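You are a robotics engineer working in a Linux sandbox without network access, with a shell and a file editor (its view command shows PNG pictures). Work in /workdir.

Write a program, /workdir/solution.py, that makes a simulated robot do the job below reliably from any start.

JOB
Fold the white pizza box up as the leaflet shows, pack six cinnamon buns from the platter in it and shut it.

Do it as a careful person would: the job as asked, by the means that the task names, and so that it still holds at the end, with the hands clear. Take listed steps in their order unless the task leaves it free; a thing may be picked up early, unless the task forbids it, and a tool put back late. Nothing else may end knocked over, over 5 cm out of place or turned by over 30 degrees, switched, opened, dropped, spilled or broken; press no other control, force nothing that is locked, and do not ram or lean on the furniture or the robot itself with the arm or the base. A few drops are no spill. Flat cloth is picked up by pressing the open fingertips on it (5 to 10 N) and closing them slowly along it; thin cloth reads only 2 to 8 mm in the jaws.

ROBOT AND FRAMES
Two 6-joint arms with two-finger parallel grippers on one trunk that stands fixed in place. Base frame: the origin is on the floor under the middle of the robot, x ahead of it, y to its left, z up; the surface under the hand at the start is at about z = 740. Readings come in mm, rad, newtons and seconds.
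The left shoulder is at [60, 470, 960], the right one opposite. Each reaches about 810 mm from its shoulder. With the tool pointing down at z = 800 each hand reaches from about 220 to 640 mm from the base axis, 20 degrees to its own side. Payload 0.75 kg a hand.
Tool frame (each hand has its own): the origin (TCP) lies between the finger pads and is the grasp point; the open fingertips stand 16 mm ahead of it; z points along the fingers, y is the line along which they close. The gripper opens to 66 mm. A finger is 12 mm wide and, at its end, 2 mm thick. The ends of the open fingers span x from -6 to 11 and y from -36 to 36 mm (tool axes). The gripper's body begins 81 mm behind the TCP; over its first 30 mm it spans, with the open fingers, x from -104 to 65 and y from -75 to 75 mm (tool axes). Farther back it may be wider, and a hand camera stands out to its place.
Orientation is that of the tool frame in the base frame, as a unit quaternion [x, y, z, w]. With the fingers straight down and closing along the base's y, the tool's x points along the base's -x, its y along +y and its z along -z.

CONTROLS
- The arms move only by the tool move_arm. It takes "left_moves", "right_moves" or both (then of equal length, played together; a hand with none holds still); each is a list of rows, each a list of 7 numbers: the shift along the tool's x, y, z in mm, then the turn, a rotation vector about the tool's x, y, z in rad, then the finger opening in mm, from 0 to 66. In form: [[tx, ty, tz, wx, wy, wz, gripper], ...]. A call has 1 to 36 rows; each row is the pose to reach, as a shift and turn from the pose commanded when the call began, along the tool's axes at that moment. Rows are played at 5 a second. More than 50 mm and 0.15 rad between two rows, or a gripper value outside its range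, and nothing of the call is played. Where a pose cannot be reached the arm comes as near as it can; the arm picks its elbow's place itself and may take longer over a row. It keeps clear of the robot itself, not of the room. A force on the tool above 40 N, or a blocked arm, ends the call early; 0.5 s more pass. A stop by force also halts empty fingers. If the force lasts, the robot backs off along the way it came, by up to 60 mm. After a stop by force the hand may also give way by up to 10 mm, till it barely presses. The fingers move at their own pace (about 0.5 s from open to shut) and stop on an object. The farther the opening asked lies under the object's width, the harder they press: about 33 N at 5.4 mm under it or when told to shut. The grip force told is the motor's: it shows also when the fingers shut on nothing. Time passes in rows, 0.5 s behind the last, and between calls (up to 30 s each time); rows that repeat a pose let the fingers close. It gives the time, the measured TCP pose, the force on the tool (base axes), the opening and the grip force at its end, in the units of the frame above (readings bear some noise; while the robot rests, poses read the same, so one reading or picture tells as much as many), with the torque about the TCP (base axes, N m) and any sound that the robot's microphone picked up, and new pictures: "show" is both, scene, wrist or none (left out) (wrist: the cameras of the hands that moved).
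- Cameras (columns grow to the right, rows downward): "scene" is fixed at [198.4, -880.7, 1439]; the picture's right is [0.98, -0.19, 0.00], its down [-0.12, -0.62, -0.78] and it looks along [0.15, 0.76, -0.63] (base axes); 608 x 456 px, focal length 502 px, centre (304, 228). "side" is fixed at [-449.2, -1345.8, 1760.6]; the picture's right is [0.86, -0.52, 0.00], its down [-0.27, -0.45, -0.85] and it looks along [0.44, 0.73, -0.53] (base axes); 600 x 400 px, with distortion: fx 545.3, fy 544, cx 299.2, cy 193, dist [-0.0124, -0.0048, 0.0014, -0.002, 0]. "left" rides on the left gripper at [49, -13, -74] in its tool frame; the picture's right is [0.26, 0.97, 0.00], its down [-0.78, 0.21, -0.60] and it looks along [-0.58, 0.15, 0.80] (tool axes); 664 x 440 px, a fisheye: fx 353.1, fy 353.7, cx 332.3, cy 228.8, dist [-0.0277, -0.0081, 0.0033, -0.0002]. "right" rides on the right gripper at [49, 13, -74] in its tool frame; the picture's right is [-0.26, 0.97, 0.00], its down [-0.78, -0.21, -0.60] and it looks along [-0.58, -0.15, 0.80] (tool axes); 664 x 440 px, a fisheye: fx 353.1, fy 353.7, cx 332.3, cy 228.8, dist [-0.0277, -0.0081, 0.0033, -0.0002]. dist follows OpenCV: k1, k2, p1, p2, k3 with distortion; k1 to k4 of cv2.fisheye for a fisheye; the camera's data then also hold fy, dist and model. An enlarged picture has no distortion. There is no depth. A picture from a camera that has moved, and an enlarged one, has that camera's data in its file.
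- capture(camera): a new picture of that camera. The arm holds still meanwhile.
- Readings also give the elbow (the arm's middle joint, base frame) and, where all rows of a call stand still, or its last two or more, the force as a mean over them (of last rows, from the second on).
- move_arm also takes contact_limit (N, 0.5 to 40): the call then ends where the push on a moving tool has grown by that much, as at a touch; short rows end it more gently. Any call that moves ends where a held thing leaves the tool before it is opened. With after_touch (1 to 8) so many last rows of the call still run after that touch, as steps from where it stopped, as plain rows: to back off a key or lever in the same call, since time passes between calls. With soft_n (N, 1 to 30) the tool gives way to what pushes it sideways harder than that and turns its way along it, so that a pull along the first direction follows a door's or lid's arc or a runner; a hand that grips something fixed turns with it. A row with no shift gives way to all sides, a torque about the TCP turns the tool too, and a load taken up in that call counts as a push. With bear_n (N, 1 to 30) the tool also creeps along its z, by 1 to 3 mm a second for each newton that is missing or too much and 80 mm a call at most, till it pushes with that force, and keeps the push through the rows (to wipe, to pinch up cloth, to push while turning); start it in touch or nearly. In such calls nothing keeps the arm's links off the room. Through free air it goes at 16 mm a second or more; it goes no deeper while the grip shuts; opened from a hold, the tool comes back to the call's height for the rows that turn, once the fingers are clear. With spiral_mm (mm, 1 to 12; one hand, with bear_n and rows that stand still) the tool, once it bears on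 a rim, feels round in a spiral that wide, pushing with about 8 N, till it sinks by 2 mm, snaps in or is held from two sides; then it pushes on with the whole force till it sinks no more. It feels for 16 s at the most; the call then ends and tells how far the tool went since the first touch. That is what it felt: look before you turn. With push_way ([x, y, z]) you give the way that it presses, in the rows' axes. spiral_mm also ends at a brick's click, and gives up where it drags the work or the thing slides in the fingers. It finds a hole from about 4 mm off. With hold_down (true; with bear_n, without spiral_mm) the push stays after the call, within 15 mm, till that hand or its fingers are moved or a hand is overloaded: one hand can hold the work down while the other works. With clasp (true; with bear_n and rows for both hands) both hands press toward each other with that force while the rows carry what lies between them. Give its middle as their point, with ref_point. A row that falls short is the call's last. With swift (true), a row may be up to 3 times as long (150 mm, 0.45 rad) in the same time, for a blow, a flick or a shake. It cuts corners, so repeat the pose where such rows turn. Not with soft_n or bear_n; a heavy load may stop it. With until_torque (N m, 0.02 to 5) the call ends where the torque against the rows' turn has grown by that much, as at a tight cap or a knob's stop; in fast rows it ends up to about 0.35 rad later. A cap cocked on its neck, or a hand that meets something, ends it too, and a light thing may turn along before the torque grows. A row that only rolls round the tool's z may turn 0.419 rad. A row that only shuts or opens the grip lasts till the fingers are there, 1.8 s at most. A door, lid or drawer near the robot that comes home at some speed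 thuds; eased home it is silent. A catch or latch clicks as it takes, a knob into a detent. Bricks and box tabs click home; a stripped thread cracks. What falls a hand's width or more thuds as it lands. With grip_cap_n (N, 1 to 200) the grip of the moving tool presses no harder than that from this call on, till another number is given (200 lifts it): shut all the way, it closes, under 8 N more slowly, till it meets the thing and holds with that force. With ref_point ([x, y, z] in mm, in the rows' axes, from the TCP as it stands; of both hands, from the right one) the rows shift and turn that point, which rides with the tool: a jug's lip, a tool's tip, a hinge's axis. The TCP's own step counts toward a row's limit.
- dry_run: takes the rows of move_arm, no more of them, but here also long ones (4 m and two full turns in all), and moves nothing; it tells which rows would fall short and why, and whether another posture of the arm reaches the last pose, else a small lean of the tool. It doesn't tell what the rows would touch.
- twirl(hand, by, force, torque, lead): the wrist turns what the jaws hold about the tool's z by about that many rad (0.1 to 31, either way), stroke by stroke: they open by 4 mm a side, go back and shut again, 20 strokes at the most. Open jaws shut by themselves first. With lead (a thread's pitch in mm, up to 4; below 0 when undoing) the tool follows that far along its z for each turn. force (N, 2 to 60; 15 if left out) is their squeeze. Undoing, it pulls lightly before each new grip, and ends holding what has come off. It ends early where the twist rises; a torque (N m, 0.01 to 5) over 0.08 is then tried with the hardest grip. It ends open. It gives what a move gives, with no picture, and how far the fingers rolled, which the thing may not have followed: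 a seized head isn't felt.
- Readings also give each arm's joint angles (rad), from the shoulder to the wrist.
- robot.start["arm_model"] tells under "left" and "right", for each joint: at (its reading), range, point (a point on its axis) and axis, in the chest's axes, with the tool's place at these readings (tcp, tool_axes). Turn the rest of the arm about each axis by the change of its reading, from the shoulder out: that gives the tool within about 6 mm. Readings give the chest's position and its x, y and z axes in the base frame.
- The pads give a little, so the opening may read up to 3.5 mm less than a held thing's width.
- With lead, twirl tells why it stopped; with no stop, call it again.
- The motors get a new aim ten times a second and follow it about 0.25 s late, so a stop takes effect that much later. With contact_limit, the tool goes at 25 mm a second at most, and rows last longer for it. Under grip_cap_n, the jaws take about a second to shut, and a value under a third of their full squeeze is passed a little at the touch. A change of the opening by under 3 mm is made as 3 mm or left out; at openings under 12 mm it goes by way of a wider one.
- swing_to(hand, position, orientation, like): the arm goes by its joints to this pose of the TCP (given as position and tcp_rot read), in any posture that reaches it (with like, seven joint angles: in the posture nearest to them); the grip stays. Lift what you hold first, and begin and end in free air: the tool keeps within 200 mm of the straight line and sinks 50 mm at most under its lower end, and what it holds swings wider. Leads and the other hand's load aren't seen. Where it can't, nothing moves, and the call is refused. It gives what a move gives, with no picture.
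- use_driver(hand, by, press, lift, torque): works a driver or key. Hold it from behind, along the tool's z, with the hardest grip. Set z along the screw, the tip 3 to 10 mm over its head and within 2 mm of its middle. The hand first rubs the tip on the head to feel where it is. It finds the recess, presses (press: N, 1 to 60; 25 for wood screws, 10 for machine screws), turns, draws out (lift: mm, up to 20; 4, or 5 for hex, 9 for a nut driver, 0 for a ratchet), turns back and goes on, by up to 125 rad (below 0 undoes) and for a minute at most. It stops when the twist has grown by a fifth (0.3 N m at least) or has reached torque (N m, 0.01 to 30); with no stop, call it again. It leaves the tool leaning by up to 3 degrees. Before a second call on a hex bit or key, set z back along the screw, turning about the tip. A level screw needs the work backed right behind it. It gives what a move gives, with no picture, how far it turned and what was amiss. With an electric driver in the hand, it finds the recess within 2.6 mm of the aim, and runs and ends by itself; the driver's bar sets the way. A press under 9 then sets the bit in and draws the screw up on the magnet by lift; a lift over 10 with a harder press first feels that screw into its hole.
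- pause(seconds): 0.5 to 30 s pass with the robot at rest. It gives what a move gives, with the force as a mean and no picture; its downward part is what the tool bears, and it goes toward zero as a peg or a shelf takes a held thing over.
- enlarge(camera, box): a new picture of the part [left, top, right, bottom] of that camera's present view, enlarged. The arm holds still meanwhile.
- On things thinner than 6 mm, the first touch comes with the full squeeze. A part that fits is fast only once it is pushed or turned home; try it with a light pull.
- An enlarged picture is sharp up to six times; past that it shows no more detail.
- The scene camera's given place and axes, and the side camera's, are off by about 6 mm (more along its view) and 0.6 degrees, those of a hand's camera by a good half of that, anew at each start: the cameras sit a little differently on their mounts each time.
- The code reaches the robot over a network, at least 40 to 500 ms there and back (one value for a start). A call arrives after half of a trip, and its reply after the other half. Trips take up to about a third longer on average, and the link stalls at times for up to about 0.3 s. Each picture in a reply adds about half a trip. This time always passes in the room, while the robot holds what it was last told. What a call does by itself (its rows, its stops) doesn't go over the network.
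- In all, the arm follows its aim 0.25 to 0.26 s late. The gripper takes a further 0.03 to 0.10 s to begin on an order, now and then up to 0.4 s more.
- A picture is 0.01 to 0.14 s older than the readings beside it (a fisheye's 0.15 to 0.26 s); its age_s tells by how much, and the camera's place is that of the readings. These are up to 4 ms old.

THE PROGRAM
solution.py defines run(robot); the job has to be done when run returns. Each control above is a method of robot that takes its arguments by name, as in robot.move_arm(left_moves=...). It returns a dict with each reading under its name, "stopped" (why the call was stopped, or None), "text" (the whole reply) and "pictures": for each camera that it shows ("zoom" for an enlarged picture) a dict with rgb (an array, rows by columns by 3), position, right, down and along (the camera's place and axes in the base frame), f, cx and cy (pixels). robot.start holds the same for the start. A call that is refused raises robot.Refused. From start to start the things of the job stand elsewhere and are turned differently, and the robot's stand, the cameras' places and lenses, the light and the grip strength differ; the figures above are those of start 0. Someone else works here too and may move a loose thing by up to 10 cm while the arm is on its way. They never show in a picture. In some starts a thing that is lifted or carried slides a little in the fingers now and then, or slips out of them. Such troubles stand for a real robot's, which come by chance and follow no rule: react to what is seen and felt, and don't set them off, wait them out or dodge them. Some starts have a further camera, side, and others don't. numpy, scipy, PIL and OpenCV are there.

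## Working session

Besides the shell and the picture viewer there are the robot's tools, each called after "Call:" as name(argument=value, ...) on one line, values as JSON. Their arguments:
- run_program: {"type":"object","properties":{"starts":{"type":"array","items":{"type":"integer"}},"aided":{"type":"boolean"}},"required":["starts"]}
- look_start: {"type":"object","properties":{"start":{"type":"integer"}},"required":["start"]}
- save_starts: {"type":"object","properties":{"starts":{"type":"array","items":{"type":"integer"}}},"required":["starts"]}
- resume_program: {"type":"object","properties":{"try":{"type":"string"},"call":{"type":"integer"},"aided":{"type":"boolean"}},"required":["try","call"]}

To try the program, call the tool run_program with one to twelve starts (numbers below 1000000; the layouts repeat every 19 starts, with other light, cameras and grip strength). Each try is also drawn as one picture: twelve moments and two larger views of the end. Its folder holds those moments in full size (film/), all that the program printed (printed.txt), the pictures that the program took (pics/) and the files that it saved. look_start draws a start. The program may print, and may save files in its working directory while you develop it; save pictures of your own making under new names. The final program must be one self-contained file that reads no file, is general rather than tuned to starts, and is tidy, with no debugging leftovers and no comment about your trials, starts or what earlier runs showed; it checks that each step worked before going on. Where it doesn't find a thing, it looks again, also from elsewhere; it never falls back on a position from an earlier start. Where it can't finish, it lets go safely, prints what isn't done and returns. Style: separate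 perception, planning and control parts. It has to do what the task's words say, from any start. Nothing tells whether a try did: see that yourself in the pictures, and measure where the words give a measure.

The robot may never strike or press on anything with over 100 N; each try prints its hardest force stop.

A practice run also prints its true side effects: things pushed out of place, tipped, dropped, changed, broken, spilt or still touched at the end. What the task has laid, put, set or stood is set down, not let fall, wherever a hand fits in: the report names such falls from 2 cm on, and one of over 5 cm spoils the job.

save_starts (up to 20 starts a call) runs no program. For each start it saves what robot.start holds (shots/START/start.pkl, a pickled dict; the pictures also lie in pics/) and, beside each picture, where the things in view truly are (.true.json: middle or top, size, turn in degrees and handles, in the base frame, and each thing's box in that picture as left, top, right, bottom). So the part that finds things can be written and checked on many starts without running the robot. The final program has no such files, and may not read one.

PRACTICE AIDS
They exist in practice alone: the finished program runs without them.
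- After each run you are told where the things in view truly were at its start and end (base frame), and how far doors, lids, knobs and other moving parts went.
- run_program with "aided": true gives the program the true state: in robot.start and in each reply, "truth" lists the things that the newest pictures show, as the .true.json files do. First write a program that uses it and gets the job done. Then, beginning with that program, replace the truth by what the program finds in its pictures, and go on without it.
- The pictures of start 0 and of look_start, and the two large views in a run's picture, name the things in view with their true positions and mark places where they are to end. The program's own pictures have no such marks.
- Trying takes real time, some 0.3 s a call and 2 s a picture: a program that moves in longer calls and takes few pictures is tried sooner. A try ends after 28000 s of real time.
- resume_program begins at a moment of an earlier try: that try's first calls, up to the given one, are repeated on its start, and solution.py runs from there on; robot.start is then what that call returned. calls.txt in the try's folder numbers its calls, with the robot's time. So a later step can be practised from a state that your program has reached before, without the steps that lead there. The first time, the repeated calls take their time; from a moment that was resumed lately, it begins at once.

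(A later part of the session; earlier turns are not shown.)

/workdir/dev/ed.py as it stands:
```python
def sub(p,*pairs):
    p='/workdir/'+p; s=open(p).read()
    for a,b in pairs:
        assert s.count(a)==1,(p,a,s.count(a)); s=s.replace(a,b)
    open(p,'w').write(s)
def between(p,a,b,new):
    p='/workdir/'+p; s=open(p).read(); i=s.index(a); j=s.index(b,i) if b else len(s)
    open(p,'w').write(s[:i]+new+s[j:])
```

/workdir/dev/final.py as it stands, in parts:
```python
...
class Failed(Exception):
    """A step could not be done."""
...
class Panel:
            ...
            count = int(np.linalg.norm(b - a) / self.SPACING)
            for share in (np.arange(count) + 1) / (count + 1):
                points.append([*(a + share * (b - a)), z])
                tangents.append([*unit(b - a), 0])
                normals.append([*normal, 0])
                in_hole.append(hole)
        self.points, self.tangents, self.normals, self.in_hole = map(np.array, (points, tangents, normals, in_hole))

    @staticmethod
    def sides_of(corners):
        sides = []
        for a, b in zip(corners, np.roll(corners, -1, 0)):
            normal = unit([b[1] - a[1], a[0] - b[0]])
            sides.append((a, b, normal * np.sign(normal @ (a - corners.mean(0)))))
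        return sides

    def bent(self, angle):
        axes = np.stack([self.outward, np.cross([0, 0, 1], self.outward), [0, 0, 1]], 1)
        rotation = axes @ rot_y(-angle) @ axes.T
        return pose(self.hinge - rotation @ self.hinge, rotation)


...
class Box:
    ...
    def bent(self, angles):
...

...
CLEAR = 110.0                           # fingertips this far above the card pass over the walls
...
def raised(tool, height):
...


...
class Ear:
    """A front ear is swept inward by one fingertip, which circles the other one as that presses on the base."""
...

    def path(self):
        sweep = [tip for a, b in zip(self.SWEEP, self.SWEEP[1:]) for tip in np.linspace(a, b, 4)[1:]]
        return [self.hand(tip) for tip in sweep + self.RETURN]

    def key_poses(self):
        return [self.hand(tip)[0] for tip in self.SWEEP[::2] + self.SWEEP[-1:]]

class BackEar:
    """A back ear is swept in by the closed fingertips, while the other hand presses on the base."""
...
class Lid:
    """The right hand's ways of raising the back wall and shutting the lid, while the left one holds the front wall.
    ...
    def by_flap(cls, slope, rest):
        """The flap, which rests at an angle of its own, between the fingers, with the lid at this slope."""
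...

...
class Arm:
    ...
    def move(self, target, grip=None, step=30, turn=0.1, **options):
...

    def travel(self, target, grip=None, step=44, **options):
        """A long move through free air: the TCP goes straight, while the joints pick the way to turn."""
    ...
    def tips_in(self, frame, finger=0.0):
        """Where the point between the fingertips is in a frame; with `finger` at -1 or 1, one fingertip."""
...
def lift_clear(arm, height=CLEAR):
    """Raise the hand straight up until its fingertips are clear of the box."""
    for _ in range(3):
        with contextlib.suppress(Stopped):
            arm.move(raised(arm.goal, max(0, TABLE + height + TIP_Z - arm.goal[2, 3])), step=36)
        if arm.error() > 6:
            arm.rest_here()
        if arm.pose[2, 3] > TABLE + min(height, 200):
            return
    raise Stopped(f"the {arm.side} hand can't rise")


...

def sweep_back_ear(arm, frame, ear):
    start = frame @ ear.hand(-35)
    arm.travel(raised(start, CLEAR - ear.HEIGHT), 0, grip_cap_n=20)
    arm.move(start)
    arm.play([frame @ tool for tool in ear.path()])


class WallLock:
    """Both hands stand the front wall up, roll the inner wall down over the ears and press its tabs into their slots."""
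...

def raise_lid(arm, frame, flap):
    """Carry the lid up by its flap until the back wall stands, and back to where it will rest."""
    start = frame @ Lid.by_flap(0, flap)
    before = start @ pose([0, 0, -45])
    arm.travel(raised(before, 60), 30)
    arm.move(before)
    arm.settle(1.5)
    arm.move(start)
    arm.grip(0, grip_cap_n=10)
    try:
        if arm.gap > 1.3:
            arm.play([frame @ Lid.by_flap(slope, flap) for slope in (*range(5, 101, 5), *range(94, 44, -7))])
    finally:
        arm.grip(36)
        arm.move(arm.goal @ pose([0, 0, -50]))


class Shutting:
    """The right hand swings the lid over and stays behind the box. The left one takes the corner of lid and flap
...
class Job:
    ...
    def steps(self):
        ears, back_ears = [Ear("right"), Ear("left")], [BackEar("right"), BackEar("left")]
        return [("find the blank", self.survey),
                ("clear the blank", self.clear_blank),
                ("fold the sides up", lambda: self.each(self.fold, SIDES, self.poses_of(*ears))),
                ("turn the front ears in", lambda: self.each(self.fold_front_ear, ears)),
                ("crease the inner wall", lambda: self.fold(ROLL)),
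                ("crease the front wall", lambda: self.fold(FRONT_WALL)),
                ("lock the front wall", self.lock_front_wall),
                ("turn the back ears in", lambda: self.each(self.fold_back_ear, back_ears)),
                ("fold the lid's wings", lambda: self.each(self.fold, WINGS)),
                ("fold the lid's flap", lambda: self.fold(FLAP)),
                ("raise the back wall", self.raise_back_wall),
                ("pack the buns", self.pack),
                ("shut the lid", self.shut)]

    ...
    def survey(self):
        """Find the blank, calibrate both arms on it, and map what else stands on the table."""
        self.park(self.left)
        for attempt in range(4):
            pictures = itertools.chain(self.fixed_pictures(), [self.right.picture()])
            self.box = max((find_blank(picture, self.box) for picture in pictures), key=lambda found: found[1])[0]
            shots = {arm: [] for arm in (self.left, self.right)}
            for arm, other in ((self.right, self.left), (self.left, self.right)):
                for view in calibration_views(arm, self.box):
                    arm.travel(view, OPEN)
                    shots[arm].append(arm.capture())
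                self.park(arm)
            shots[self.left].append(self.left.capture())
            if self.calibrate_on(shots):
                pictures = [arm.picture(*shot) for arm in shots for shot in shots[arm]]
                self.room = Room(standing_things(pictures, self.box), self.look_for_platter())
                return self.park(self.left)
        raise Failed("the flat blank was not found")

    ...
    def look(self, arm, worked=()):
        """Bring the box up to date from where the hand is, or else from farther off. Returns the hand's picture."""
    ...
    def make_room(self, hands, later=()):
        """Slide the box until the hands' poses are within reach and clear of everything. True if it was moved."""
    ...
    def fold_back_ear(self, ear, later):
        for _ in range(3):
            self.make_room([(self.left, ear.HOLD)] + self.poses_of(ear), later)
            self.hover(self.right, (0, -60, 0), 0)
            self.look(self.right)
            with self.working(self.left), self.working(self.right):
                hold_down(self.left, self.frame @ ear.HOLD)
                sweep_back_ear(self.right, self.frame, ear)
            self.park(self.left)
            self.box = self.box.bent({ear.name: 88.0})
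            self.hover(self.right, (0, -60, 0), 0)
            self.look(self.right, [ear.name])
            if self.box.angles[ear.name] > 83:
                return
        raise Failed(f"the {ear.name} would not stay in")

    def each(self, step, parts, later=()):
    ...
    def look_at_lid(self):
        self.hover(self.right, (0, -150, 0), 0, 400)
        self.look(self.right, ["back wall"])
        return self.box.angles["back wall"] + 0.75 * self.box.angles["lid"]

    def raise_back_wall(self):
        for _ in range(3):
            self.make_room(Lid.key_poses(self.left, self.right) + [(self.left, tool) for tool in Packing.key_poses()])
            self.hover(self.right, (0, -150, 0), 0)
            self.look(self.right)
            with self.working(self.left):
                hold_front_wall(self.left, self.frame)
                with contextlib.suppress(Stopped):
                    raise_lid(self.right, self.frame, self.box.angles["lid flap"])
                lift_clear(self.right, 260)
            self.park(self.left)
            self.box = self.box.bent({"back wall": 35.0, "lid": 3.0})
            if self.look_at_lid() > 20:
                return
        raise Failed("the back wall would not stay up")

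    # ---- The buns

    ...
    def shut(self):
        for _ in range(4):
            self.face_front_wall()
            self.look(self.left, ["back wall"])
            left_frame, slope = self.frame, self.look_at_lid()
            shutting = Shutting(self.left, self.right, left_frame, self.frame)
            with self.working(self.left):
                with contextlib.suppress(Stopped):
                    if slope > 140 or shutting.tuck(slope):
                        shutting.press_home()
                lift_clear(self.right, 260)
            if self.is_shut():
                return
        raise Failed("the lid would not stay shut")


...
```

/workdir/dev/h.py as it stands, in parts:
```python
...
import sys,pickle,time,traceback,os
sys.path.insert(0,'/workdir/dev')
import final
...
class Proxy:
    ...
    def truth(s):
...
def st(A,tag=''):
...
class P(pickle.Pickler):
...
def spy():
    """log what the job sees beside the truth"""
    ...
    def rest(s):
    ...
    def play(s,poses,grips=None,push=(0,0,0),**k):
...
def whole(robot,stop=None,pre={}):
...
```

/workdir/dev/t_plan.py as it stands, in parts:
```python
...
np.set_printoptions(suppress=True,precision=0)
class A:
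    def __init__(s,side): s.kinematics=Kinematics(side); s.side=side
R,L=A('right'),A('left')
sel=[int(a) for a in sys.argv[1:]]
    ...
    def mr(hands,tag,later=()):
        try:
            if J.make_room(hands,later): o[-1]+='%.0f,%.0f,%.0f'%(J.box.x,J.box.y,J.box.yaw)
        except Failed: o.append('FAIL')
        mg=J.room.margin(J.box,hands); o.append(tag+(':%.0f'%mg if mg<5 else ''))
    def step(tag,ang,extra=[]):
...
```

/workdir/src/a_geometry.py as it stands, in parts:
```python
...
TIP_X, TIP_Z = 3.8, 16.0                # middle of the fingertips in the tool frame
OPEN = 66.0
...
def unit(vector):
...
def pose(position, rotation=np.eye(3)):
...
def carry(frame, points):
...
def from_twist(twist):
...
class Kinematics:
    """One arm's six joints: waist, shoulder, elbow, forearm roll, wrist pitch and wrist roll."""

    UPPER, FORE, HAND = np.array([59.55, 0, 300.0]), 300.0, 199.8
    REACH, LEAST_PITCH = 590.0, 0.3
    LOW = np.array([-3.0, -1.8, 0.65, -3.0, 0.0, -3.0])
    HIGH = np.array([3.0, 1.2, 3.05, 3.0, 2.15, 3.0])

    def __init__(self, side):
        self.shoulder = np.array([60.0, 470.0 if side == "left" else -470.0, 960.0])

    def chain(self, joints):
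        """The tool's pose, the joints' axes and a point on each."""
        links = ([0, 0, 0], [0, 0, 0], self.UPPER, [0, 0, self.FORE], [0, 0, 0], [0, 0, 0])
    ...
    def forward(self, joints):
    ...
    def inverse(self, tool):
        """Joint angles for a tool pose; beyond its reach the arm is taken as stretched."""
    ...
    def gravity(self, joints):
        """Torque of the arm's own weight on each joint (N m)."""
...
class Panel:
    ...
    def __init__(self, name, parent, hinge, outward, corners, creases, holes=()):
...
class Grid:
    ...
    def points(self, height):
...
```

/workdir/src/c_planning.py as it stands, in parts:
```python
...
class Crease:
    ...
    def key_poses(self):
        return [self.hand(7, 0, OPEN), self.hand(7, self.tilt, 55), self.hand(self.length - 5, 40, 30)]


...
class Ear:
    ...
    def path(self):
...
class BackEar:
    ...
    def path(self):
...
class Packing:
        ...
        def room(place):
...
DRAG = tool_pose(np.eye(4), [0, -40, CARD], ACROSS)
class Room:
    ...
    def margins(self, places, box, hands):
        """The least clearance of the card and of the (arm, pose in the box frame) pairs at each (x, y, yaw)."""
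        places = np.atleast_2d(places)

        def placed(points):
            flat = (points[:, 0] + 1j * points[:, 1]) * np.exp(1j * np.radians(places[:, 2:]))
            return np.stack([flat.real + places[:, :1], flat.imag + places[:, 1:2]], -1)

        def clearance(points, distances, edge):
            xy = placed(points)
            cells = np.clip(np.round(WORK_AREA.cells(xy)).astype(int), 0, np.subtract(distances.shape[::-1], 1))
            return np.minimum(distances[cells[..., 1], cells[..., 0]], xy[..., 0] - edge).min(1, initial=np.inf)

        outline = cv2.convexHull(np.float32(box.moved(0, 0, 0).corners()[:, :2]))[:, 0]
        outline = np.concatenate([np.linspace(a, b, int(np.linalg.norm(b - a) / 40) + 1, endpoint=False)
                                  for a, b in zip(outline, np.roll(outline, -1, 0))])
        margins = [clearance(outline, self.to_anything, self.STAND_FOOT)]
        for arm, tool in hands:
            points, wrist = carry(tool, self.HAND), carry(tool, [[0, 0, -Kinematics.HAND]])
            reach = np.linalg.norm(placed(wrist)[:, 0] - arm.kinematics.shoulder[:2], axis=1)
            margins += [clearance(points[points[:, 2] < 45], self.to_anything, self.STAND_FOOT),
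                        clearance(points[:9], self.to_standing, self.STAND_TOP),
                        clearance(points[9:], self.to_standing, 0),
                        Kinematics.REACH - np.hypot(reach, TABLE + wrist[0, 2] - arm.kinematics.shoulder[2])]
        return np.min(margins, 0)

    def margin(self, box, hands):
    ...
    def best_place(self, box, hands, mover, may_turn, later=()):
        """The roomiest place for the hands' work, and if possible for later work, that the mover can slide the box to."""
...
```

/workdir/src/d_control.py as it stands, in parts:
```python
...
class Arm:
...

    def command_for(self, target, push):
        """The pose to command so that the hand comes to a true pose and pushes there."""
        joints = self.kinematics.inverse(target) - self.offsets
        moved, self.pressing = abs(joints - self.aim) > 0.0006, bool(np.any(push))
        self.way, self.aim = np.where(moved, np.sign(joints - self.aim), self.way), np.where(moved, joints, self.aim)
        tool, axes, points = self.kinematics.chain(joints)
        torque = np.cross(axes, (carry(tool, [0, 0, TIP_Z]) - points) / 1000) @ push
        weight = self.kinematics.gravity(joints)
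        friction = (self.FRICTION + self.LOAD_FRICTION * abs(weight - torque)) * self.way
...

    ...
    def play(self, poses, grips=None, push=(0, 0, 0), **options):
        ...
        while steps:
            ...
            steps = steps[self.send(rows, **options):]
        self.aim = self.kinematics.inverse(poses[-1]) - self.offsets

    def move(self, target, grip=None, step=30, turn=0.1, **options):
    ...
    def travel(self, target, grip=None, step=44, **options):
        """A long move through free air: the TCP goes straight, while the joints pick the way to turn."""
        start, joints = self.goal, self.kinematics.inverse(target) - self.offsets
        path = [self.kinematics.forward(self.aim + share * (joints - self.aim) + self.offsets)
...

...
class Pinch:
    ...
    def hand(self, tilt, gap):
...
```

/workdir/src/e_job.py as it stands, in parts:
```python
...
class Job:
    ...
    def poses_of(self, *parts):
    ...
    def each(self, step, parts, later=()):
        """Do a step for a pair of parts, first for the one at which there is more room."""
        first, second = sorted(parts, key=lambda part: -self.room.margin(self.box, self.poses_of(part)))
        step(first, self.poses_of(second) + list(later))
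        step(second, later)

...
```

```bash
cd /workdir && python3 - <<'E'
import sys; sys.path.insert(0,'dev')
from ed import *
sub('src/d_control.py',
('''    def command_for(self, target, push):
        """The pose to command so that the hand comes to a true pose and pushes there."""
        joints = self.kinematics.inverse(target) - self.offsets
''','''    def joints_for(self, target):
        """The readings at a true pose. Where that is just out of reach, the hand leans about its fingertips."""
        tips = carry(target, [TIP_X, 0, TIP_Z])
        axis = unit(np.cross(target[:3, 2], tips - self.kinematics.shoulder))
        for lean in np.linspace(0, 0.1, 21):
            joints = self.kinematics.inverse(from_twist(np.r_[tips, lean * axis]) @ pose(-tips) @ target) - self.offsets
            if joints[2] > Kinematics.STRETCHED:
                break
        return joints

    def misreading(self, target):
        """The step from a true pose to the one that is commanded for it."""
        joints = self.kinematics.inverse(target)
        commanded = joints - self.offsets - self.SAG * self.kinematics.gravity(joints)
        return np.linalg.inv(self.kinematics.forward(joints)) @ self.kinematics.forward(commanded)

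    def command_for(self, target, push):
        """The pose to command so that the hand comes to a true pose and pushes there."""
        joints = self.joints_for(target)
'''),
("        self.aim = self.kinematics.inverse(poses[-1]) - self.offsets\n","        self.aim = self.joints_for(poses[-1])\n"),
("start, joints = self.goal, self.kinematics.inverse(target) - self.offsets","start, joints = self.goal, self.joints_for(target)"))
sub('src/a_geometry.py',("    REACH, LEAST_PITCH = 590.0, 0.3\n","    REACH, STRETCHED, LEAST_PITCH = 590.0, 0.725, 0.3       # of the wrist; the elbow's and the wrist's least bends\n"))
sub('src/c_planning.py',
("return [self.hand(7, 0, OPEN),","return [self.hand(7, -2.5, OPEN),"),
('''            margins += [clearance(points[points[:, 2] < 45], self.to_anything, self.STAND_FOOT),
                        clearance(points[:9], self.to_standing, self.STAND_TOP),
                        clearance(points[9:], self.to_standing, 0),
''','''            commanded = carry(tool @ arm.misreading(box.frame @ tool), self.HAND[:9])
            margins += [clearance(points[points[:, 2] < 45], self.to_anything, self.STAND_FOOT),
                        clearance(points, self.to_standing, 0), placed(commanded)[..., 0].min(1) - self.STAND_TOP,
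'''))
sub('src/e_job.py',
('''        """Do a step for a pair of parts, first for the one at which there is more room."""
        first, second = sorted(parts, key=lambda part: -self.room.margin(self.box, self.poses_of(part)))
''','''        """Do a step for a pair of parts, first for the one at which there is more room, here or else after a slide."""
        def room_at(part):
            hands = self.poses_of(part)
            elsewhere = self.room.best_place(self.box, hands, (self.right, DRAG), False)[0]
            return max(self.room.margin(self.box, hands), min(self.room.margin(elsewhere, hands), 15) / 3)

        first, second = sorted(parts, key=room_at, reverse=True)
'''))
sub('dev/t_plan.py',("class A:\n    def __init__(s,side): s.kinematics=Kinematics(side); s.side=side\n","class A(Arm):\n    def __init__(s,side): s.kinematics=Kinematics(side); s.side=side; s.offsets=np.zeros(6)\n"),
("(':%.0f'%mg if mg<5 else '')","(':%.0f'%mg if mg<7 else '')"))
E
python3 dev/build.py; python3 dev/t_plan.py
```

```text
0 [330 -150 7] >d348,-174,7 ls >l402,-174,0 rs re >l342,-192,0 le roll fw >l330,-162,4 lock >l402,-126,-4 rb >l330,-54,0 lb lw >l414,-126,0 rw flap >l318,-96,8 lid 3s
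1 [468 -180 -5] rs >r402,-198,0 ls re le roll fw >l348,-168,-4 lock lb >l396,-126,0 rb lw rw flap >l330,-96,0 lid 3s
2 [433 -127 -2] rs >r390,-198,-2 ls le re roll fw >l342,-168,-2 lock lb >l396,-126,0 rb lw rw flap >l324,-96,0 lid 3s
3 [350 -173 -12] >d366,-180,-12 ls >l420,-198,0 rs re >l348,-198,0 le roll fw >l330,-162,4 lock lb >l396,-126,0 rb lw rw flap >l318,-96,8 lid 3s
4 [439 -230 -9] rs >r384,-228,0 ls le re roll fw >l330,-162,4 lock lb >l396,-126,0 rb lw rw flap >l324,-96,0 lid 2s
5 [394 -260 -22] >d402,-222,-22 rs:4 >r360,-198,0 ls >l396,-222,-4 re >l330,-246,0 le roll fw >l336,-168,0 lock >l390,-132,0 rb >l312,-102,0 lb lw >l414,-108,0 rw flap >l312,-108,8 lid 4s
6 [343 -222 5] ls >l414,-198,0 rs re >l330,-198,0 le roll fw >l330,-162,4 lock lb >l396,-126,0 rb rw >l366,-198,0 lw flap >l318,-96,8 lid 3s
7 [452 -199 5] rs:7 >r378,-282,0 ls le:6 >l414,-216,0 re roll fw >l336,-162,0 lock lb >l396,-126,0 rb lw rw flap >l318,-102,4 lid 3s
8 [447 -191 -7] >d432,-222,-7 ls rs le re roll fw >l366,-174,-16 lock:6 >l396,-126,0 lb rb lw rw flap >l372,-96,4 lid:-8 3s
9 [333 -170 9] >d336,-240,9 ls >d426,-294,9 rs re >d318,-252,9 le >l330,-204,0 roll fw >l336,-168,0 lock lb >d396,-126,0 rb rw >r360,-198,0 lw flap >l324,-96,0 lid 3s
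10 [454 -242 8] >d396,-222,8 ls >l414,-216,0 rs re >l384,-216,0 le roll fw >l336,-168,0 lock lb >l396,-126,0 rb lw rw flap >l318,-102,4 lid 3s
11 [358 -183 16] >d336,-210,16 ls >l402,-204,0 rs re >l330,-204,0 le roll fw >l330,-162,4 lock >l390,-138,0 rb >l324,-66,0 lb lw >l402,-198,4 rw flap >l318,-96,8 lid 4s
12 [437 -230 2] rs ls re le roll fw >l >l360,-174,-12 lock:3 >l396,-126,0 lb rb lw rw flap >l312,-102,0 lid:6 3s
13 [374 -222 0] >d306,-198,0 ls >d408,-258,0 rs re >d300,-276,0 le roll fw >l330,-162,4 lock >d378,-144,4 rb >d300,-180,4 lb lw >d402,-198,4 rw flap >d324,-96,4 lid 3s
14 [373 -169 -4] >d324,-210,-4 ls >d408,-222,-4 rs re >d318,-204,-4 le roll fw >l330,-162,4 lock >l384,-138,0 rb >l300,-144,0 lb lw >d414,-198,0 rw flap >d324,-96,0 lid 3s
15 [472 -254 0] rs >r420,-240,0 ls re le roll fw >l336,-168,0 lock lb >l396,-126,0 rb lw rw flap >l312,-108,4 lid 2s
16 [428 -155 15] >d426,-252,15 ls rs le re roll fw >l336,-162,0 lock lb >l396,-126,0 rb lw rw flap >l318,-96,8 lid 2s
17 [399 -274 -35] >d408,-276,-35 rs:6 >r372,-288,0 ls >l408,-216,0 re >l336,-216,0 le roll fw >l336,-168,0 lock lb >l396,-126,0 rb rw lw flap >l318,-102,4 lid 3s
18 [512 -260 -10] rs >r432,-240,0 ls le re roll fw >l360,-168,0 lock:-3 lb >d432,-108,0 rb lw rw flap >d >l342,-102,4 lid:2 3s
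```

```bash
cd /workdir && cat > solution.py <<'E'
import sys; sys.path.insert(0,'/workdir/dev')
from h import *
spy()
def sweep(arm, frame, ear):
    start = frame @ ear.hand(-35)
    arm.travel(raised(start, CLEAR - ear.HEIGHT), 0, grip_cap_n=20)
    arm.move(start)
    def rep(a):
        T=arm.robot.truth(); st(arm,'  ear %s uvh %.0f,%.0f,%.0f'%(a,*arm.tips_in(T.frame)))
    arm.play([frame @ ear.hand(a) for a in range(-30,121,10)]); rep(120)
    for a in (130,140,147,153,159,165):
        arm.play([frame @ ear.hand(a)]*2); rep(a)
    arm.play([frame @ ear.hand(a) for a in range(155,50,-12)]); rep('back')
final.sweep_back_ear=sweep
def run(robot): whole(robot,'bears')
E
```

```text
(no output)
```

Call:
resume_program(try="084_start16", call=657, aided=true)

```text
start 16: the program ran to its end; ended at 1114 s after 62 calls; force stops 5, the hardest at 48 N; side effects: none; picture: runs/085_start16/film.png
truly, at the start (base frame, mm): white pizza box middle [428.0, -155.0, 741.0], turned -165.0 degrees; cinnamon bun middle [543.0, 98.0, 762.0], turned 61.0 degrees; white pizza box inside top [428.0, -157.0, 743.0], turned -165.0 degrees; cinnamon bun middle [549.0, 182.0, 762.0], turned -6.0 degrees; cinnamon bun middle [379.0, 193.0, 762.0], turned 86.0 degrees; cinnamon bun middle [464.0, 188.0, 762.0], turned -140.0 degrees; cinnamon bun middle [403.0, -67.0, 755.0], turned 157.0 degrees; cinnamon bun middle [459.0, 104.0, 762.0], turned -73.0 degrees; white pizza box right front ear middle [275.0, -80.0, 741.0], turned to 0.0 degrees (shut 90.0, open 0.0); white pizza box right side middle [304.0, -189.0, 741.0], turned to 0.0 degrees (shut 90.0, open 0.0); white pizza box front wall middle [399.0, -46.0, 741.0], turned to 0.0 degrees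 (shut 90.0, open 0.0); white pizza box wall top middle [391.0, -17.0, 741.0], turned to 0.0 degrees (shut 90.0, open 0.0); white pizza box inner wall middle [383.0, 11.0, 741.0], turned to -0.0 degrees (shut 90.0, open 0.0); platter middle [461.0, 146.0, 745.0], turned -94.0 degrees; white pizza box right back ear middle [333.0, -297.0, 741.0], turned to 0.0 degrees (shut 90.0, open 0.0); white pizza box left front ear middle [523.0, -14.0, 741.0], turned to 0.0 degrees (shut 90.0, open 0.0)
truly, at the end (base frame, mm): white pizza box middle [404.0, -111.0, 742.0], turned -180.0 degrees; cinnamon bun middle [367.0, 107.0, 762.0], turned 135.0 degrees; white pizza box inside top [404.0, -112.0, 743.0], turned -180.0 degrees; cinnamon bun middle [549.0, 182.0, 762.0], turned -6.0 degrees; cinnamon bun middle [379.0, 193.0, 762.0], turned 86.0 degrees; cinnamon bun middle [464.0, 188.0, 762.0], turned -140.0 degrees; cinnamon bun middle [459.0, 104.0, 762.0], turned -73.0 degrees; cinnamon bun middle [543.0, 98.0, 762.0], turned 61.0 degrees; white pizza box right back ear middle [332.0, -191.0, 769.0], turned to 96.2 degrees (shut 90.0, open 0.0); white pizza box left back ear middle [477.0, -189.0, 769.0], turned to 97.4 degrees (shut 90.0, open 0.0); white pizza box right side middle [302.0, -112.0, 768.0], turned to 88.9 degrees (shut 90.0, open 0.0); white pizza box back wall middle [405.0, -224.0, 741.0], turned to -0.0 degrees (shut 90.0, open 0.0); white pizza box wall top middle [403.0, -27.0, 795.0], turned to 86.5 degrees (shut 90.0, open 0.0); white pizza box left side middle [506.0, -110.0, 768.0], turned to 89.0 degrees (shut 90.0, open 0.0); white pizza box inner wall middle [403.0, -31.0, 769.0], turned to 92.7 degrees (shut 90.0, open 0.0); white pizza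 box front wall middle [403.0, -24.0, 768.0], turned to 89.5 degrees (shut 90.0, open 0.0)
truly, parts that move: white pizza box right front ear turns from 90 (shut) to 0 (open) degrees: 0 at the start, -11.3 to 103.3 on the way, 89.6 at the end; white pizza box right side turns from 90 (shut) to 0 (open) degrees: 0 at the start, 0 to 140.2 on the way, 88.9 at the end; white pizza box front wall turns from 90 (shut) to 0 (open) degrees: 0 at the start, -2.1 to 93.6 on the way, 89.5 at the end; white pizza box wall top turns from 90 (shut) to 0 (open) degrees: 0 at the start, -0.4 to 87.6 on the way, 86.5 at the end; white pizza box inner wall turns from 90 (shut) to 0 (open) degrees: -0 at the start, -0 to 143 on the way, 92.7 at the end; white pizza box right back ear turns from 90 (shut) to 0 (open) degrees: 0 at the start, -11.2 to 172 on the way, 96.2 at the end; white pizza box left front ear turns from 90 (shut) to 0 (open) degrees: 0 at the start, -17.7 to 103.4 on the way, 89.6 at the end; white pizza box back wall turns from 90 (shut) to 0 (open) degrees: -0 at the start, -0.2 to 0.1 on the way, -0 at the end
```

```bash
cd /workdir; sed -E 's/fw (89|90) //; s/iw 9[0-9] //; s/[lr]fe (89|90) //g' runs/085_start16/log.txt | cut -c1-170
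```

```text
== bears
   rezero l -3,3,-8
  ear 120 uvh 68,-61,34 r t1034 e0,2,-0 F-8,-6,3 g 0.0 9.0 [349 -170 741 -1 t0] lbe 138 ls 89 wt 87
  ear 130 uvh 72,-54,34 r t1035 e0,3,0 F-8,-6,3 g 0.0 8.4 [349 -170 741 -1 t0] lbe 150 ls 89 wt 87
  ear 140 uvh 76,-50,34 r t1036 e-1,2,-0 F-8,-6,2 g 0.0 8.2 [349 -170 741 -1 t0] lbe 159 ls 89 rs 89 wt 87
  ear 147 uvh 80,-47,34 r t1037 e-1,2,-0 F-8,-6,3 g 0.0 8.5 [349 -170 741 -1 t0] lbe 165 ls 89 rs 89 wt 87
  ear 153 uvh 84,-44,34 r t1038 e-1,3,-0 F-8,-6,3 g 0.0 8.9 [349 -170 741 -1 t0] lbe 171 ls 89 rs 89 wt 87
  ear 159 uvh 85,-44,34 r t1039 e-3,2,-1 F-11,-6,7 g 0.0 9.3 [349 -170 741 -1 t0] lbe 172 ls 89 rs 89 wt 87
  ear 165 uvh 85,-42,34 r t1040 e-6,2,-0 F-15,-8,7 g 0.0 8.7 [350 -170 741 -1 t0] lbe 172 ls 89 rs 89 wt 87
  ear back uvh 69,-97,37 r t1042 e2,6,3 F8,4,-5 g 0.0 9.0 [350 -170 741 -1 t0] lbe 98 rs 89 wt 87
look 683 r t1053 [348 -165 -1] d2,-1,0 z0.7 a0.0,0.0 lbe 98/98
slide left side [ 408. -114.] 0
  ear 120 uvh -67,-65,33 r t1092 e-0,-4,-1 F-6,-6,4 g 0.0 4.6 [407 -116 741 0 t0] rbe 132 rs 89 wt 86
  ear 130 uvh -70,-59,34 r t1093 e1,-3,-0 F-5,-7,4 g 0.0 4.3 [407 -116 741 0 t0] rbe 142 rs 89 wt 86
  ear 140 uvh -76,-53,34 r t1094 e-0,-3,-0 F7,4,-6 g 0.0 4.6 [407 -116 741 0 t0] rbe 154 rs 89 wt 86
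  ear 147 uvh -79,-50,34 r t1095 e1,-2,-0 F8,4,-5 g 0.0 4.5 [407 -116 741 0 t0] rbe 161 rs 89 wt 86
  ear 153 uvh -83,-47,35 r t1096 e0,-2,1 F8,4,-5 g 0.0 4.3 [407 -116 741 0 t0] rbe 167 rs 89 wt 86
  ear 159 uvh -86,-45,35 r t1097 e1,-1,1 F8,4,-5 g 0.0 5.0 [407 -116 741 0 t0] ls 89 rbe 172 rs 89 wt 86
  ear 165 uvh -86,-45,35 r t1098 e5,-3,1 F10,6,-7 g 0.0 5.3 [407 -116 741 0 t0] ls 89 rbe 172 rs 89 wt 86
  ear back uvh -68,-101,35 r t1100 e-2,0,1 F6,5,-5 g 0.0 4.3 [407 -116 741 0 t0] rbe 96 rs 89 wt 86
look 718 r t1110 [404 -111 0] d1,-0,0 z0.7 a0.0,-0.1 rbe 98/96
CKPT bears call 719 t1114 real 159 [404 -111 742 0 t0] lbe 97 ls 89 rbe 96 rs 89 wt 86
```

```bash
cd /workdir && python3 - <<'E'
import sys; sys.path.insert(0,'dev')
from ed import *
sub('src/c_planning.py',
('''    def path(self):
        return [self.hand(angle) for angle in (*range(-30, 131, 10), 138, 144, 147, 147, 147, *range(130, 50, -12))]

    def key_poses(self):
        return [self.hand(angle) for angle in (-35, 90, 147)]
''','''    def path(self, end):
        angles = (*range(-30, 131, 10), *np.linspace(137, end, 4), *[end] * 4, *range(142, 50, -12))
        return [self.hand(angle) for angle in angles]

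    def key_poses(self):
        return [self.hand(angle) for angle in (-35, 90, 155)]


FRONT_EARS, BACK_EARS = [Ear("right"), Ear("left")], [BackEar("right"), BackEar("left")]
'''))
sub('src/d_control.py',
("def sweep_back_ear(arm, frame, ear):","def sweep_back_ear(arm, frame, ear, end):"),
("for tool in ear.path()])\n\n\nclass WallLock","for tool in ear.path(end)])\n\n\nclass WallLock"),
('''def raise_lid(arm, frame, flap):
    """Carry the lid up by its flap until the back wall stands, and back to where it will rest."""
    start = frame @ Lid.by_flap(0, flap)
''','''def raise_lid(arm, frame, box):
    """Carry the lid up by its flap until the back wall stands, and back to where it will rest."""
    flap, first = box.angles["lid flap"], Lid.slope(box)
    start = frame @ Lid.by_flap(first, flap)
'''),
("(*range(5, 101, 5), *range(94, 44, -7))","(*np.arange(first + 5, 98, 5), *range(100, 44, -7))"))
sub('src/c_planning.py',
('''    @staticmethod
    def point(wall, lid, along''','''    @staticmethod
    def slope(box):
        """How steeply the lid's far edge is seen from the foot of the back wall."""
        return box.angles["back wall"] + 0.75 * box.angles["lid"]

    @staticmethod
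    def point(wall, lid, along'''))
sub('src/e_job.py',
('''        ears, back_ears = [Ear("right"), Ear("left")], [BackEar("right"), BackEar("left")]
''',''),
("self.poses_of(*ears)","self.poses_of(*FRONT_EARS)"),("self.fold_front_ear, ears)","self.fold_front_ear, FRONT_EARS)"),("self.fold_back_ear, back_ears)","self.fold_back_ear, BACK_EARS)"),
('''        for _ in range(3):
            self.make_room([(self.left, ear.HOLD)]''','''        """An ear that stays much short of square would jam the back wall."""
        for end in (153, 159, 162, None):
            if self.box.angles[ear.name] > 87:
                return
            if end is None:
                raise Failed(f"the {ear.name} would not stay in")
            self.make_room([(self.left, ear.HOLD)]'''),
("sweep_back_ear(self.right, self.frame, ear)","sweep_back_ear(self.right, self.frame, ear, end)"),
('''            self.box = self.box.bent({ear.name: 88.0})
''','''            self.box = self.box.bent({ear.name: 92.0})
'''),
('''            if self.box.angles[ear.name] > 83:
                return
        raise Failed(f"the {ear.name} would not stay in")
''',''),
('''        self.look(self.right, ["back wall"])
        return self.box.angles["back wall"] + 0.75 * self.box.angles["lid"]
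''','''        self.look(self.right, ["back wall"])
'''),
('''raise_lid(self.right, self.frame, self.box.angles["lid flap"])''','''raise_lid(self.right, self.frame, self.box)'''),
('''            if self.look_at_lid() > 20:
                return
''','''            self.look_at_lid()
            if self.box.angles["back wall"] > 14:
                return
            self.each(self.fold_back_ear, BACK_EARS)
'''),
('''            left_frame, slope = self.frame, self.look_at_lid()
            shutting = Shutting(self.left, self.right, left_frame, self.frame)
''','''            left_frame = self.frame
            self.look_at_lid()
            shutting, slope = Shutting(self.left, self.right, left_frame, self.frame), Lid.slope(self.box)
'''))
sub('src/e_job.py',
('''        for end in (153, 159, 162, None):
            if self.box.angles[ear.name] > 87:
                return
            if end is None:
                raise Failed(f"the {ear.name} would not stay in")
''','''        for attempt in range(4):
            if self.box.angles[ear.name] > 87 - 2 * attempt:
                return
'''),
("ear, end)\n","ear, min(153 + 4 * attempt, 161))\n"),
('''            self.look(self.right, [ear.name])

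    def each''','''            self.look(self.right, [ear.name])
        raise Failed(f"the {ear.name} would not stay in")

    def each'''))
E
python3 dev/build.py; python3 -m pyflakes dev/final.py 2>/dev/null; cat > solution.py <<'E'
import sys; sys.path.insert(0,'/workdir/dev')
from h import *
spy()
def run(robot): whole(robot)
E
python3 dev/t_plan.py 13 | cut -c1-200
```

```text
13 [374 -222 0] >d306,-198,0 ls >d408,-258,0 rs re >d300,-276,0 le roll fw >l330,-162,4 lock >d378,-144,4 rb >d300,-180,4 lb lw >d402,-198,4 rw flap >d324,-96,4 lid 2s
```

Call:
run_program(starts=[19,20,21,22,26,27,28,31,37,32,29,24], aided=true)

```text
start 19: the program ran to its end; ended at 1870 s after 1102 calls; force stops 2, the hardest at 40 N; side effects: none; picture: runs/086_start19/film.png
truly, at the start (base frame, mm): white pizza box middle [330.0, -150.0, 741.0], turned -173.0 degrees; cinnamon bun middle [463.0, 104.0, 762.0], turned 67.0 degrees; white pizza box inside top [330.0, -152.0, 743.0], turned -173.0 degrees; cinnamon bun middle [293.0, 98.0, 762.0], turned 159.0 degrees; cinnamon bun middle [290.0, 182.0, 762.0], turned 92.0 degrees; cinnamon bun middle [378.0, 101.0, 762.0], turned -67.0 degrees; cinnamon bun middle [375.0, 185.0, 762.0], turned -134.0 degrees; cinnamon bun middle [460.0, 187.0, 762.0], turned 0.0 degrees; platter middle [377.0, 143.0, 745.0], turned -88.0 degrees; white pizza box front wall middle [316.0, -38.0, 741.0], turned to -0.0 degrees (shut 90.0, open 0.0); white pizza box wall top middle [313.0, -8.0, 741.0], turned to -0.0 degrees (shut 90.0, open 0.0); white pizza box right front ear middle [189.0, -54.0, 741.0], turned to -0.0 degrees (shut 90.0, open 0.0); white pizza box inner wall middle [309.0, 21.0, 741.0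], turned to -0.0 degrees (shut 90.0, open 0.0); white pizza box right side middle [203.0, -166.0, 741.0], turned to 0.0 degrees (shut 90.0, open 0.0); white pizza box left front ear middle [443.0, -23.0, 741.0], turned to -0.0 degrees (shut 90.0, open 0.0); white pizza box left side middle [457.0, -135.0, 741.0], turned to 0.0 degrees (shut 90.0, open 0.0)
truly, at the end (base frame, mm): white pizza box middle [310.0, -89.0, 741.0], turned -176.0 degrees; cinnamon bun middle [374.0, -121.0, 755.0], turned -177.0 degrees; white pizza box inside top [310.0, -90.0, 743.0], turned -176.0 degrees; cinnamon bun middle [254.0, -129.0, 755.0], turned -178.0 degrees; cinnamon bun middle [313.0, -128.0, 755.0], turned -154.0 degrees; cinnamon bun middle [363.0, -56.0, 755.0], turned -28.0 degrees; cinnamon bun middle [249.0, -67.0, 755.0], turned -51.0 degrees; cinnamon bun middle [307.0, -62.0, 755.0], turned 67.0 degrees; platter middle [377.0, 143.0, 745.0], turned -88.0 degrees; white pizza box wall top middle [303.0, -5.0, 795.0], turned to 82.2 degrees (shut 90.0, open 0.0); white pizza box left front ear middle [376.0, 0.0, 768.0], turned to 89.6 degrees (shut 90.0, open 0.0); white pizza box front wall middle [303.0, -2.0, 768.0], turned to 89.5 degrees (shut 90.0, open 0.0); white pizza box inner wall middle [304.0, -9.0, 769.0], turned to 97.0 degrees (shut 90.0, open 0.0); white pizza box lid flap middle [304.0, -14.0, 769.0], turned to 86.2 degrees (shut 90.0, open 0.0); white pizza box right front ear middle [231.0, -11.0, 768.0], turned to 89.6 degrees (shut 90.0, open 0.0); white pizza box lid middle [310.0, -96.0, 793.0], turned to 93.6 degrees (shut 90.0, open 0.0)
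truly, parts that move: white pizza box front wall turns from 90 (shut) to 0 (open) degrees: -0 at the start, -0.1 to 92.4 on the way, 89.5 at the end; white pizza box wall top turns from 90 (shut) to 0 (open) degrees: -0 at the start, -0.5 to 83.5 on the way, 82.2 at the end; white pizza box right front ear turns from 90 (shut) to 0 (open) degrees: -0 at the start, -9.7 to 99.3 on the way, 89.6 at the end; white pizza box inner wall turns from 90 (shut) to 0 (open) degrees: -0 at the start, -0 to 151.4 on the way, 97 at the end; white pizza box right side turns from 90 (shut) to 0 (open) degrees: 0 at the start, 0 to 139.7 on the way, 89.5 at the end; white pizza box left front ear turns from 90 (shut) to 0 (open) degrees: -0 at the start, -23 to 98.7 on the way, 89.6 at the end; white pizza box left side turns from 90 (shut) to 0 (open) degrees: 0 at the start, 0 to 144.1 on the way, 88.9 at the end; white pizza box back wall turns from 90 (shut) to 0 (open) degrees: -0 at the start, -0.8 to 90.5 on the way, 87.7 at the end

start 20: the program ran to its end; ended at 1708 s after 988 calls; force stops 4, the hardest at 54 N; side effects: none; picture: runs/086_start20/film.png
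truly, at the start (base frame, mm): white pizza box middle [468.0, -180.0, 741.0], turned 175.0 degrees; cinnamon bun middle [445.0, 190.0, 762.0], turned -135.0 degrees; white pizza box inside top [468.0, -181.0, 743.0], turned 175.0 degrees; cinnamon bun middle [530.0, 191.0, 762.0], turned -1.0 degrees; cinnamon bun middle [360.0, 189.0, 762.0], turned 91.0 degrees; cinnamon bun middle [446.0, 106.0, 762.0], turned -68.0 degrees; cinnamon bun middle [361.0, 105.0, 762.0], turned 158.0 degrees; cinnamon bun middle [531.0, 107.0, 762.0], turned 66.0 degrees; white pizza box right front ear middle [350.0, -57.0, 741.0], turned to -0.0 degrees (shut 90.0, open 0.0); white pizza box right side middle [340.0, -169.0, 741.0], turned to 0.0 degrees (shut 90.0, open 0.0); white pizza box front wall middle [477.0, -67.0, 741.0], turned to -0.0 degrees (shut 90.0, open 0.0); white pizza box wall top middle [480.0, -37.0, 741.0], turned to -0.0 degrees (shut 90.0, open 0.0); platter middle [445.0, 148.0, 745.0], turned -89.0 degrees; white pizza box right back ear middle [331.0, -281.0, 741.0], turned to 0.0 degrees (shut 90.0, open 0.0); white pizza box inner wall middle [482.0, -8.0, 741.0], turned to -0.0 degrees (shut 90.0, open 0.0); white pizza box back wall middle [458.0, -293.0, 741.0], turned to -0.0 degrees (shut 90.0, open 0.0)
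truly, at the end (base frame, mm): white pizza box middle [329.0, -91.0, 741.0], turned -172.0 degrees; cinnamon bun middle [389.0, -118.0, 755.0], turned 143.0 degrees; white pizza box inside top [329.0, -93.0, 743.0], turned -172.0 degrees; cinnamon bun middle [277.0, -134.0, 755.0], turned 126.0 degrees; cinnamon bun middle [332.0, -133.0, 755.0], turned -110.0 degrees; cinnamon bun middle [380.0, -57.0, 755.0], turned -60.0 degrees; cinnamon bun middle [265.0, -74.0, 755.0], turned -82.0 degrees; cinnamon bun middle [324.0, -64.0, 755.0], turned 66.0 degrees; platter middle [445.0, 148.0, 745.0], turned -89.0 degrees; white pizza box wall top middle [317.0, -8.0, 795.0], turned to 84.0 degrees (shut 90.0, open 0.0); white pizza box left front ear middle [389.0, 2.0, 768.0], turned to 89.6 degrees (shut 90.0, open 0.0); white pizza box front wall middle [316.0, -5.0, 768.0], turned to 89.5 degrees (shut 90.0, open 0.0); white pizza box lid flap middle [318.0, -16.0, 773.0], turned to 87.6 degrees (shut 90.0, open 0.0); white pizza box inner wall middle [317.0, -12.0, 769.0], turned to 95.2 degrees (shut 90.0, open 0.0); white pizza box right front ear middle [245.0, -19.0, 768.0], turned to 89.6 degrees (shut 90.0, open 0.0); white pizza box lid middle [330.0, -98.0, 795.0], turned to 92.1 degrees (shut 90.0, open 0.0)
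truly, parts that move: white pizza box right front ear turns from 90 (shut) to 0 (open) degrees: -0 at the start, -14.1 to 97 on the way, 89.6 at the end; white pizza box right side turns from 90 (shut) to 0 (open) degrees: 0 at the start, 0 to 139.8 on the way, 89 at the end; white pizza box front wall turns from 90 (shut) to 0 (open) degrees: -0 at the start, -0.1 to 91.7 on the way, 89.5 at the end; white pizza box wall top turns from 90 (shut) to 0 (open) degrees: -0 at the start, -0.4 to 85.2 on the way, 84 at the end; white pizza box right back ear turns from 90 (shut) to 0 (open) degrees: 0 at the start, -14.1 to 90 on the way, 89.4 at the end; white pizza box inner wall turns from 90 (shut) to 0 (open) degrees: -0 at the start, -0 to 152.6 on the way, 95.2 at the end; white pizza box back wall turns from 90 (shut) to 0 (open) degrees: -0 at the start, -0.2 to 90.5 on the way, 87.6 at the end; white pizza box left side turns from 90 (shut) to 0 (open) degrees: 0 at the start, 0 to 142.2 on the way, 89 at the end

start 21: the program ran to its end; ended at 1889 s after 1156 calls; force stops 9, the hardest at 53 N; side effects: none; picture: runs/086_start21/film.png
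truly, at the start (base frame, mm): white pizza box middle [433.0, -127.0, 741.0], turned 178.0 degrees; cinnamon bun middle [472.0, 235.0, 762.0], turned -147.0 degrees; white pizza box inside top [433.0, -128.0, 743.0], turned 178.0 degrees; cinnamon bun middle [456.0, 152.0, 762.0], turned -80.0 degrees; cinnamon bun middle [372.0, 168.0, 762.0], turned 146.0 degrees; cinnamon bun middle [539.0, 136.0, 762.0], turned 54.0 degrees; cinnamon bun middle [555.0, 219.0, 762.0], turned -13.0 degrees; cinnamon bun middle [388.0, 251.0, 762.0], turned 79.0 degrees; white pizza box right side middle [305.0, -123.0, 741.0], turned to 0.0 degrees (shut 90.0, open 0.0); white pizza box right front ear middle [308.0, -10.0, 741.0], turned to -0.0 degrees (shut 90.0, open 0.0); white pizza box front wall middle [436.0, -13.0, 741.0], turned to -0.0 degrees (shut 90.0, open 0.0); white pizza box wall top middle [437.0, 17.0, 741.0], turned to -0.0 degrees (shut 90.0, open 0.0); platter middle [464.0, 193.0, 745.0], turned -101.0 degrees; white pizza box inner wall middle [438.0, 46.0, 741.0], turned to -0.0 degrees (shut 90.0, open 0.0); white pizza box right back ear middle [301.0, -235.0, 741.0], turned to 0.0 degrees (shut 90.0, open 0.0); white pizza box back wall middle [429.0, -240.0, 741.0], turned to -0.0 degrees (shut 90.0, open 0.0)
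truly, at the end (base frame, mm): white pizza box middle [319.0, -89.0, 741.0], turned -167.0 degrees; cinnamon bun middle [386.0, -120.0, 755.0], turned 122.0 degrees; white pizza box inside top [320.0, -91.0, 743.0], turned -167.0 degrees; cinnamon bun middle [271.0, -138.0, 755.0], turned 114.0 degrees; cinnamon bun middle [327.0, -129.0, 755.0], turned -119.0 degrees; cinnamon bun middle [371.0, -53.0, 755.0], turned -47.0 degrees; cinnamon bun middle [255.0, -75.0, 755.0], turned -92.0 degrees; cinnamon bun middle [310.0, -62.0, 755.0], turned 56.0 degrees; platter middle [464.0, 193.0, 745.0], turned -101.0 degrees; white pizza box wall top middle [301.0, -8.0, 795.0], turned to 78.9 degrees (shut 90.0, open 0.0); white pizza box left front ear middle [372.0, 8.0, 768.0], turned to 89.6 degrees (shut 90.0, open 0.0); white pizza box front wall middle [301.0, -4.0, 768.0], turned to 89.6 degrees (shut 90.0, open 0.0); white pizza box inner wall middle [302.0, -11.0, 770.0], turned to 100.2 degrees (shut 90.0, open 0.0); white pizza box lid flap middle [303.0, -16.0, 771.0], turned to 87.1 degrees (shut 90.0, open 0.0); white pizza box right front ear middle [231.0, -23.0, 768.0], turned to 89.6 degrees (shut 90.0, open 0.0); white pizza box lid middle [321.0, -96.0, 794.0], turned to 92.7 degrees (shut 90.0, open 0.0)
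truly, parts that move: white pizza box right side turns from 90 (shut) to 0 (open) degrees: 0 at the start, 0 to 141.9 on the way, 88.8 at the end; white pizza box right front ear turns from 90 (shut) to 0 (open) degrees: -0 at the start, -15.8 to 101.2 on the way, 89.6 at the end; white pizza box front wall turns from 90 (shut) to 0 (open) degrees: -0 at the start, -0.1 to 93 on the way, 89.6 at the end; white pizza box wall top turns from 90 (shut) to 0 (open) degrees: -0 at the start, -0.7 to 79.8 on the way, 78.9 at the end; white pizza box inner wall turns from 90 (shut) to 0 (open) degrees: -0 at the start, -0 to 150 on the way, 100.2 at the end; white pizza box right back ear turns from 90 (shut) to 0 (open) degrees: 0 at the start, -15.8 to 90 on the way, 89.4 at the end; white pizza box back wall turns from 90 (shut) to 0 (open) degrees: -0 at the start, -0.3 to 90.5 on the way, 87.6 at the end; white pizza box left side turns from 90 (shut) to 0 (open) degrees: 0 at the start, 0 to 138.5 on the way, 88.8 at the end

start 22: the program ran to its end; ended at 2117 s after 1061 calls; force stops 4, the hardest at 56 N; side effects: bun broken; picture: runs/086_start22/film.png
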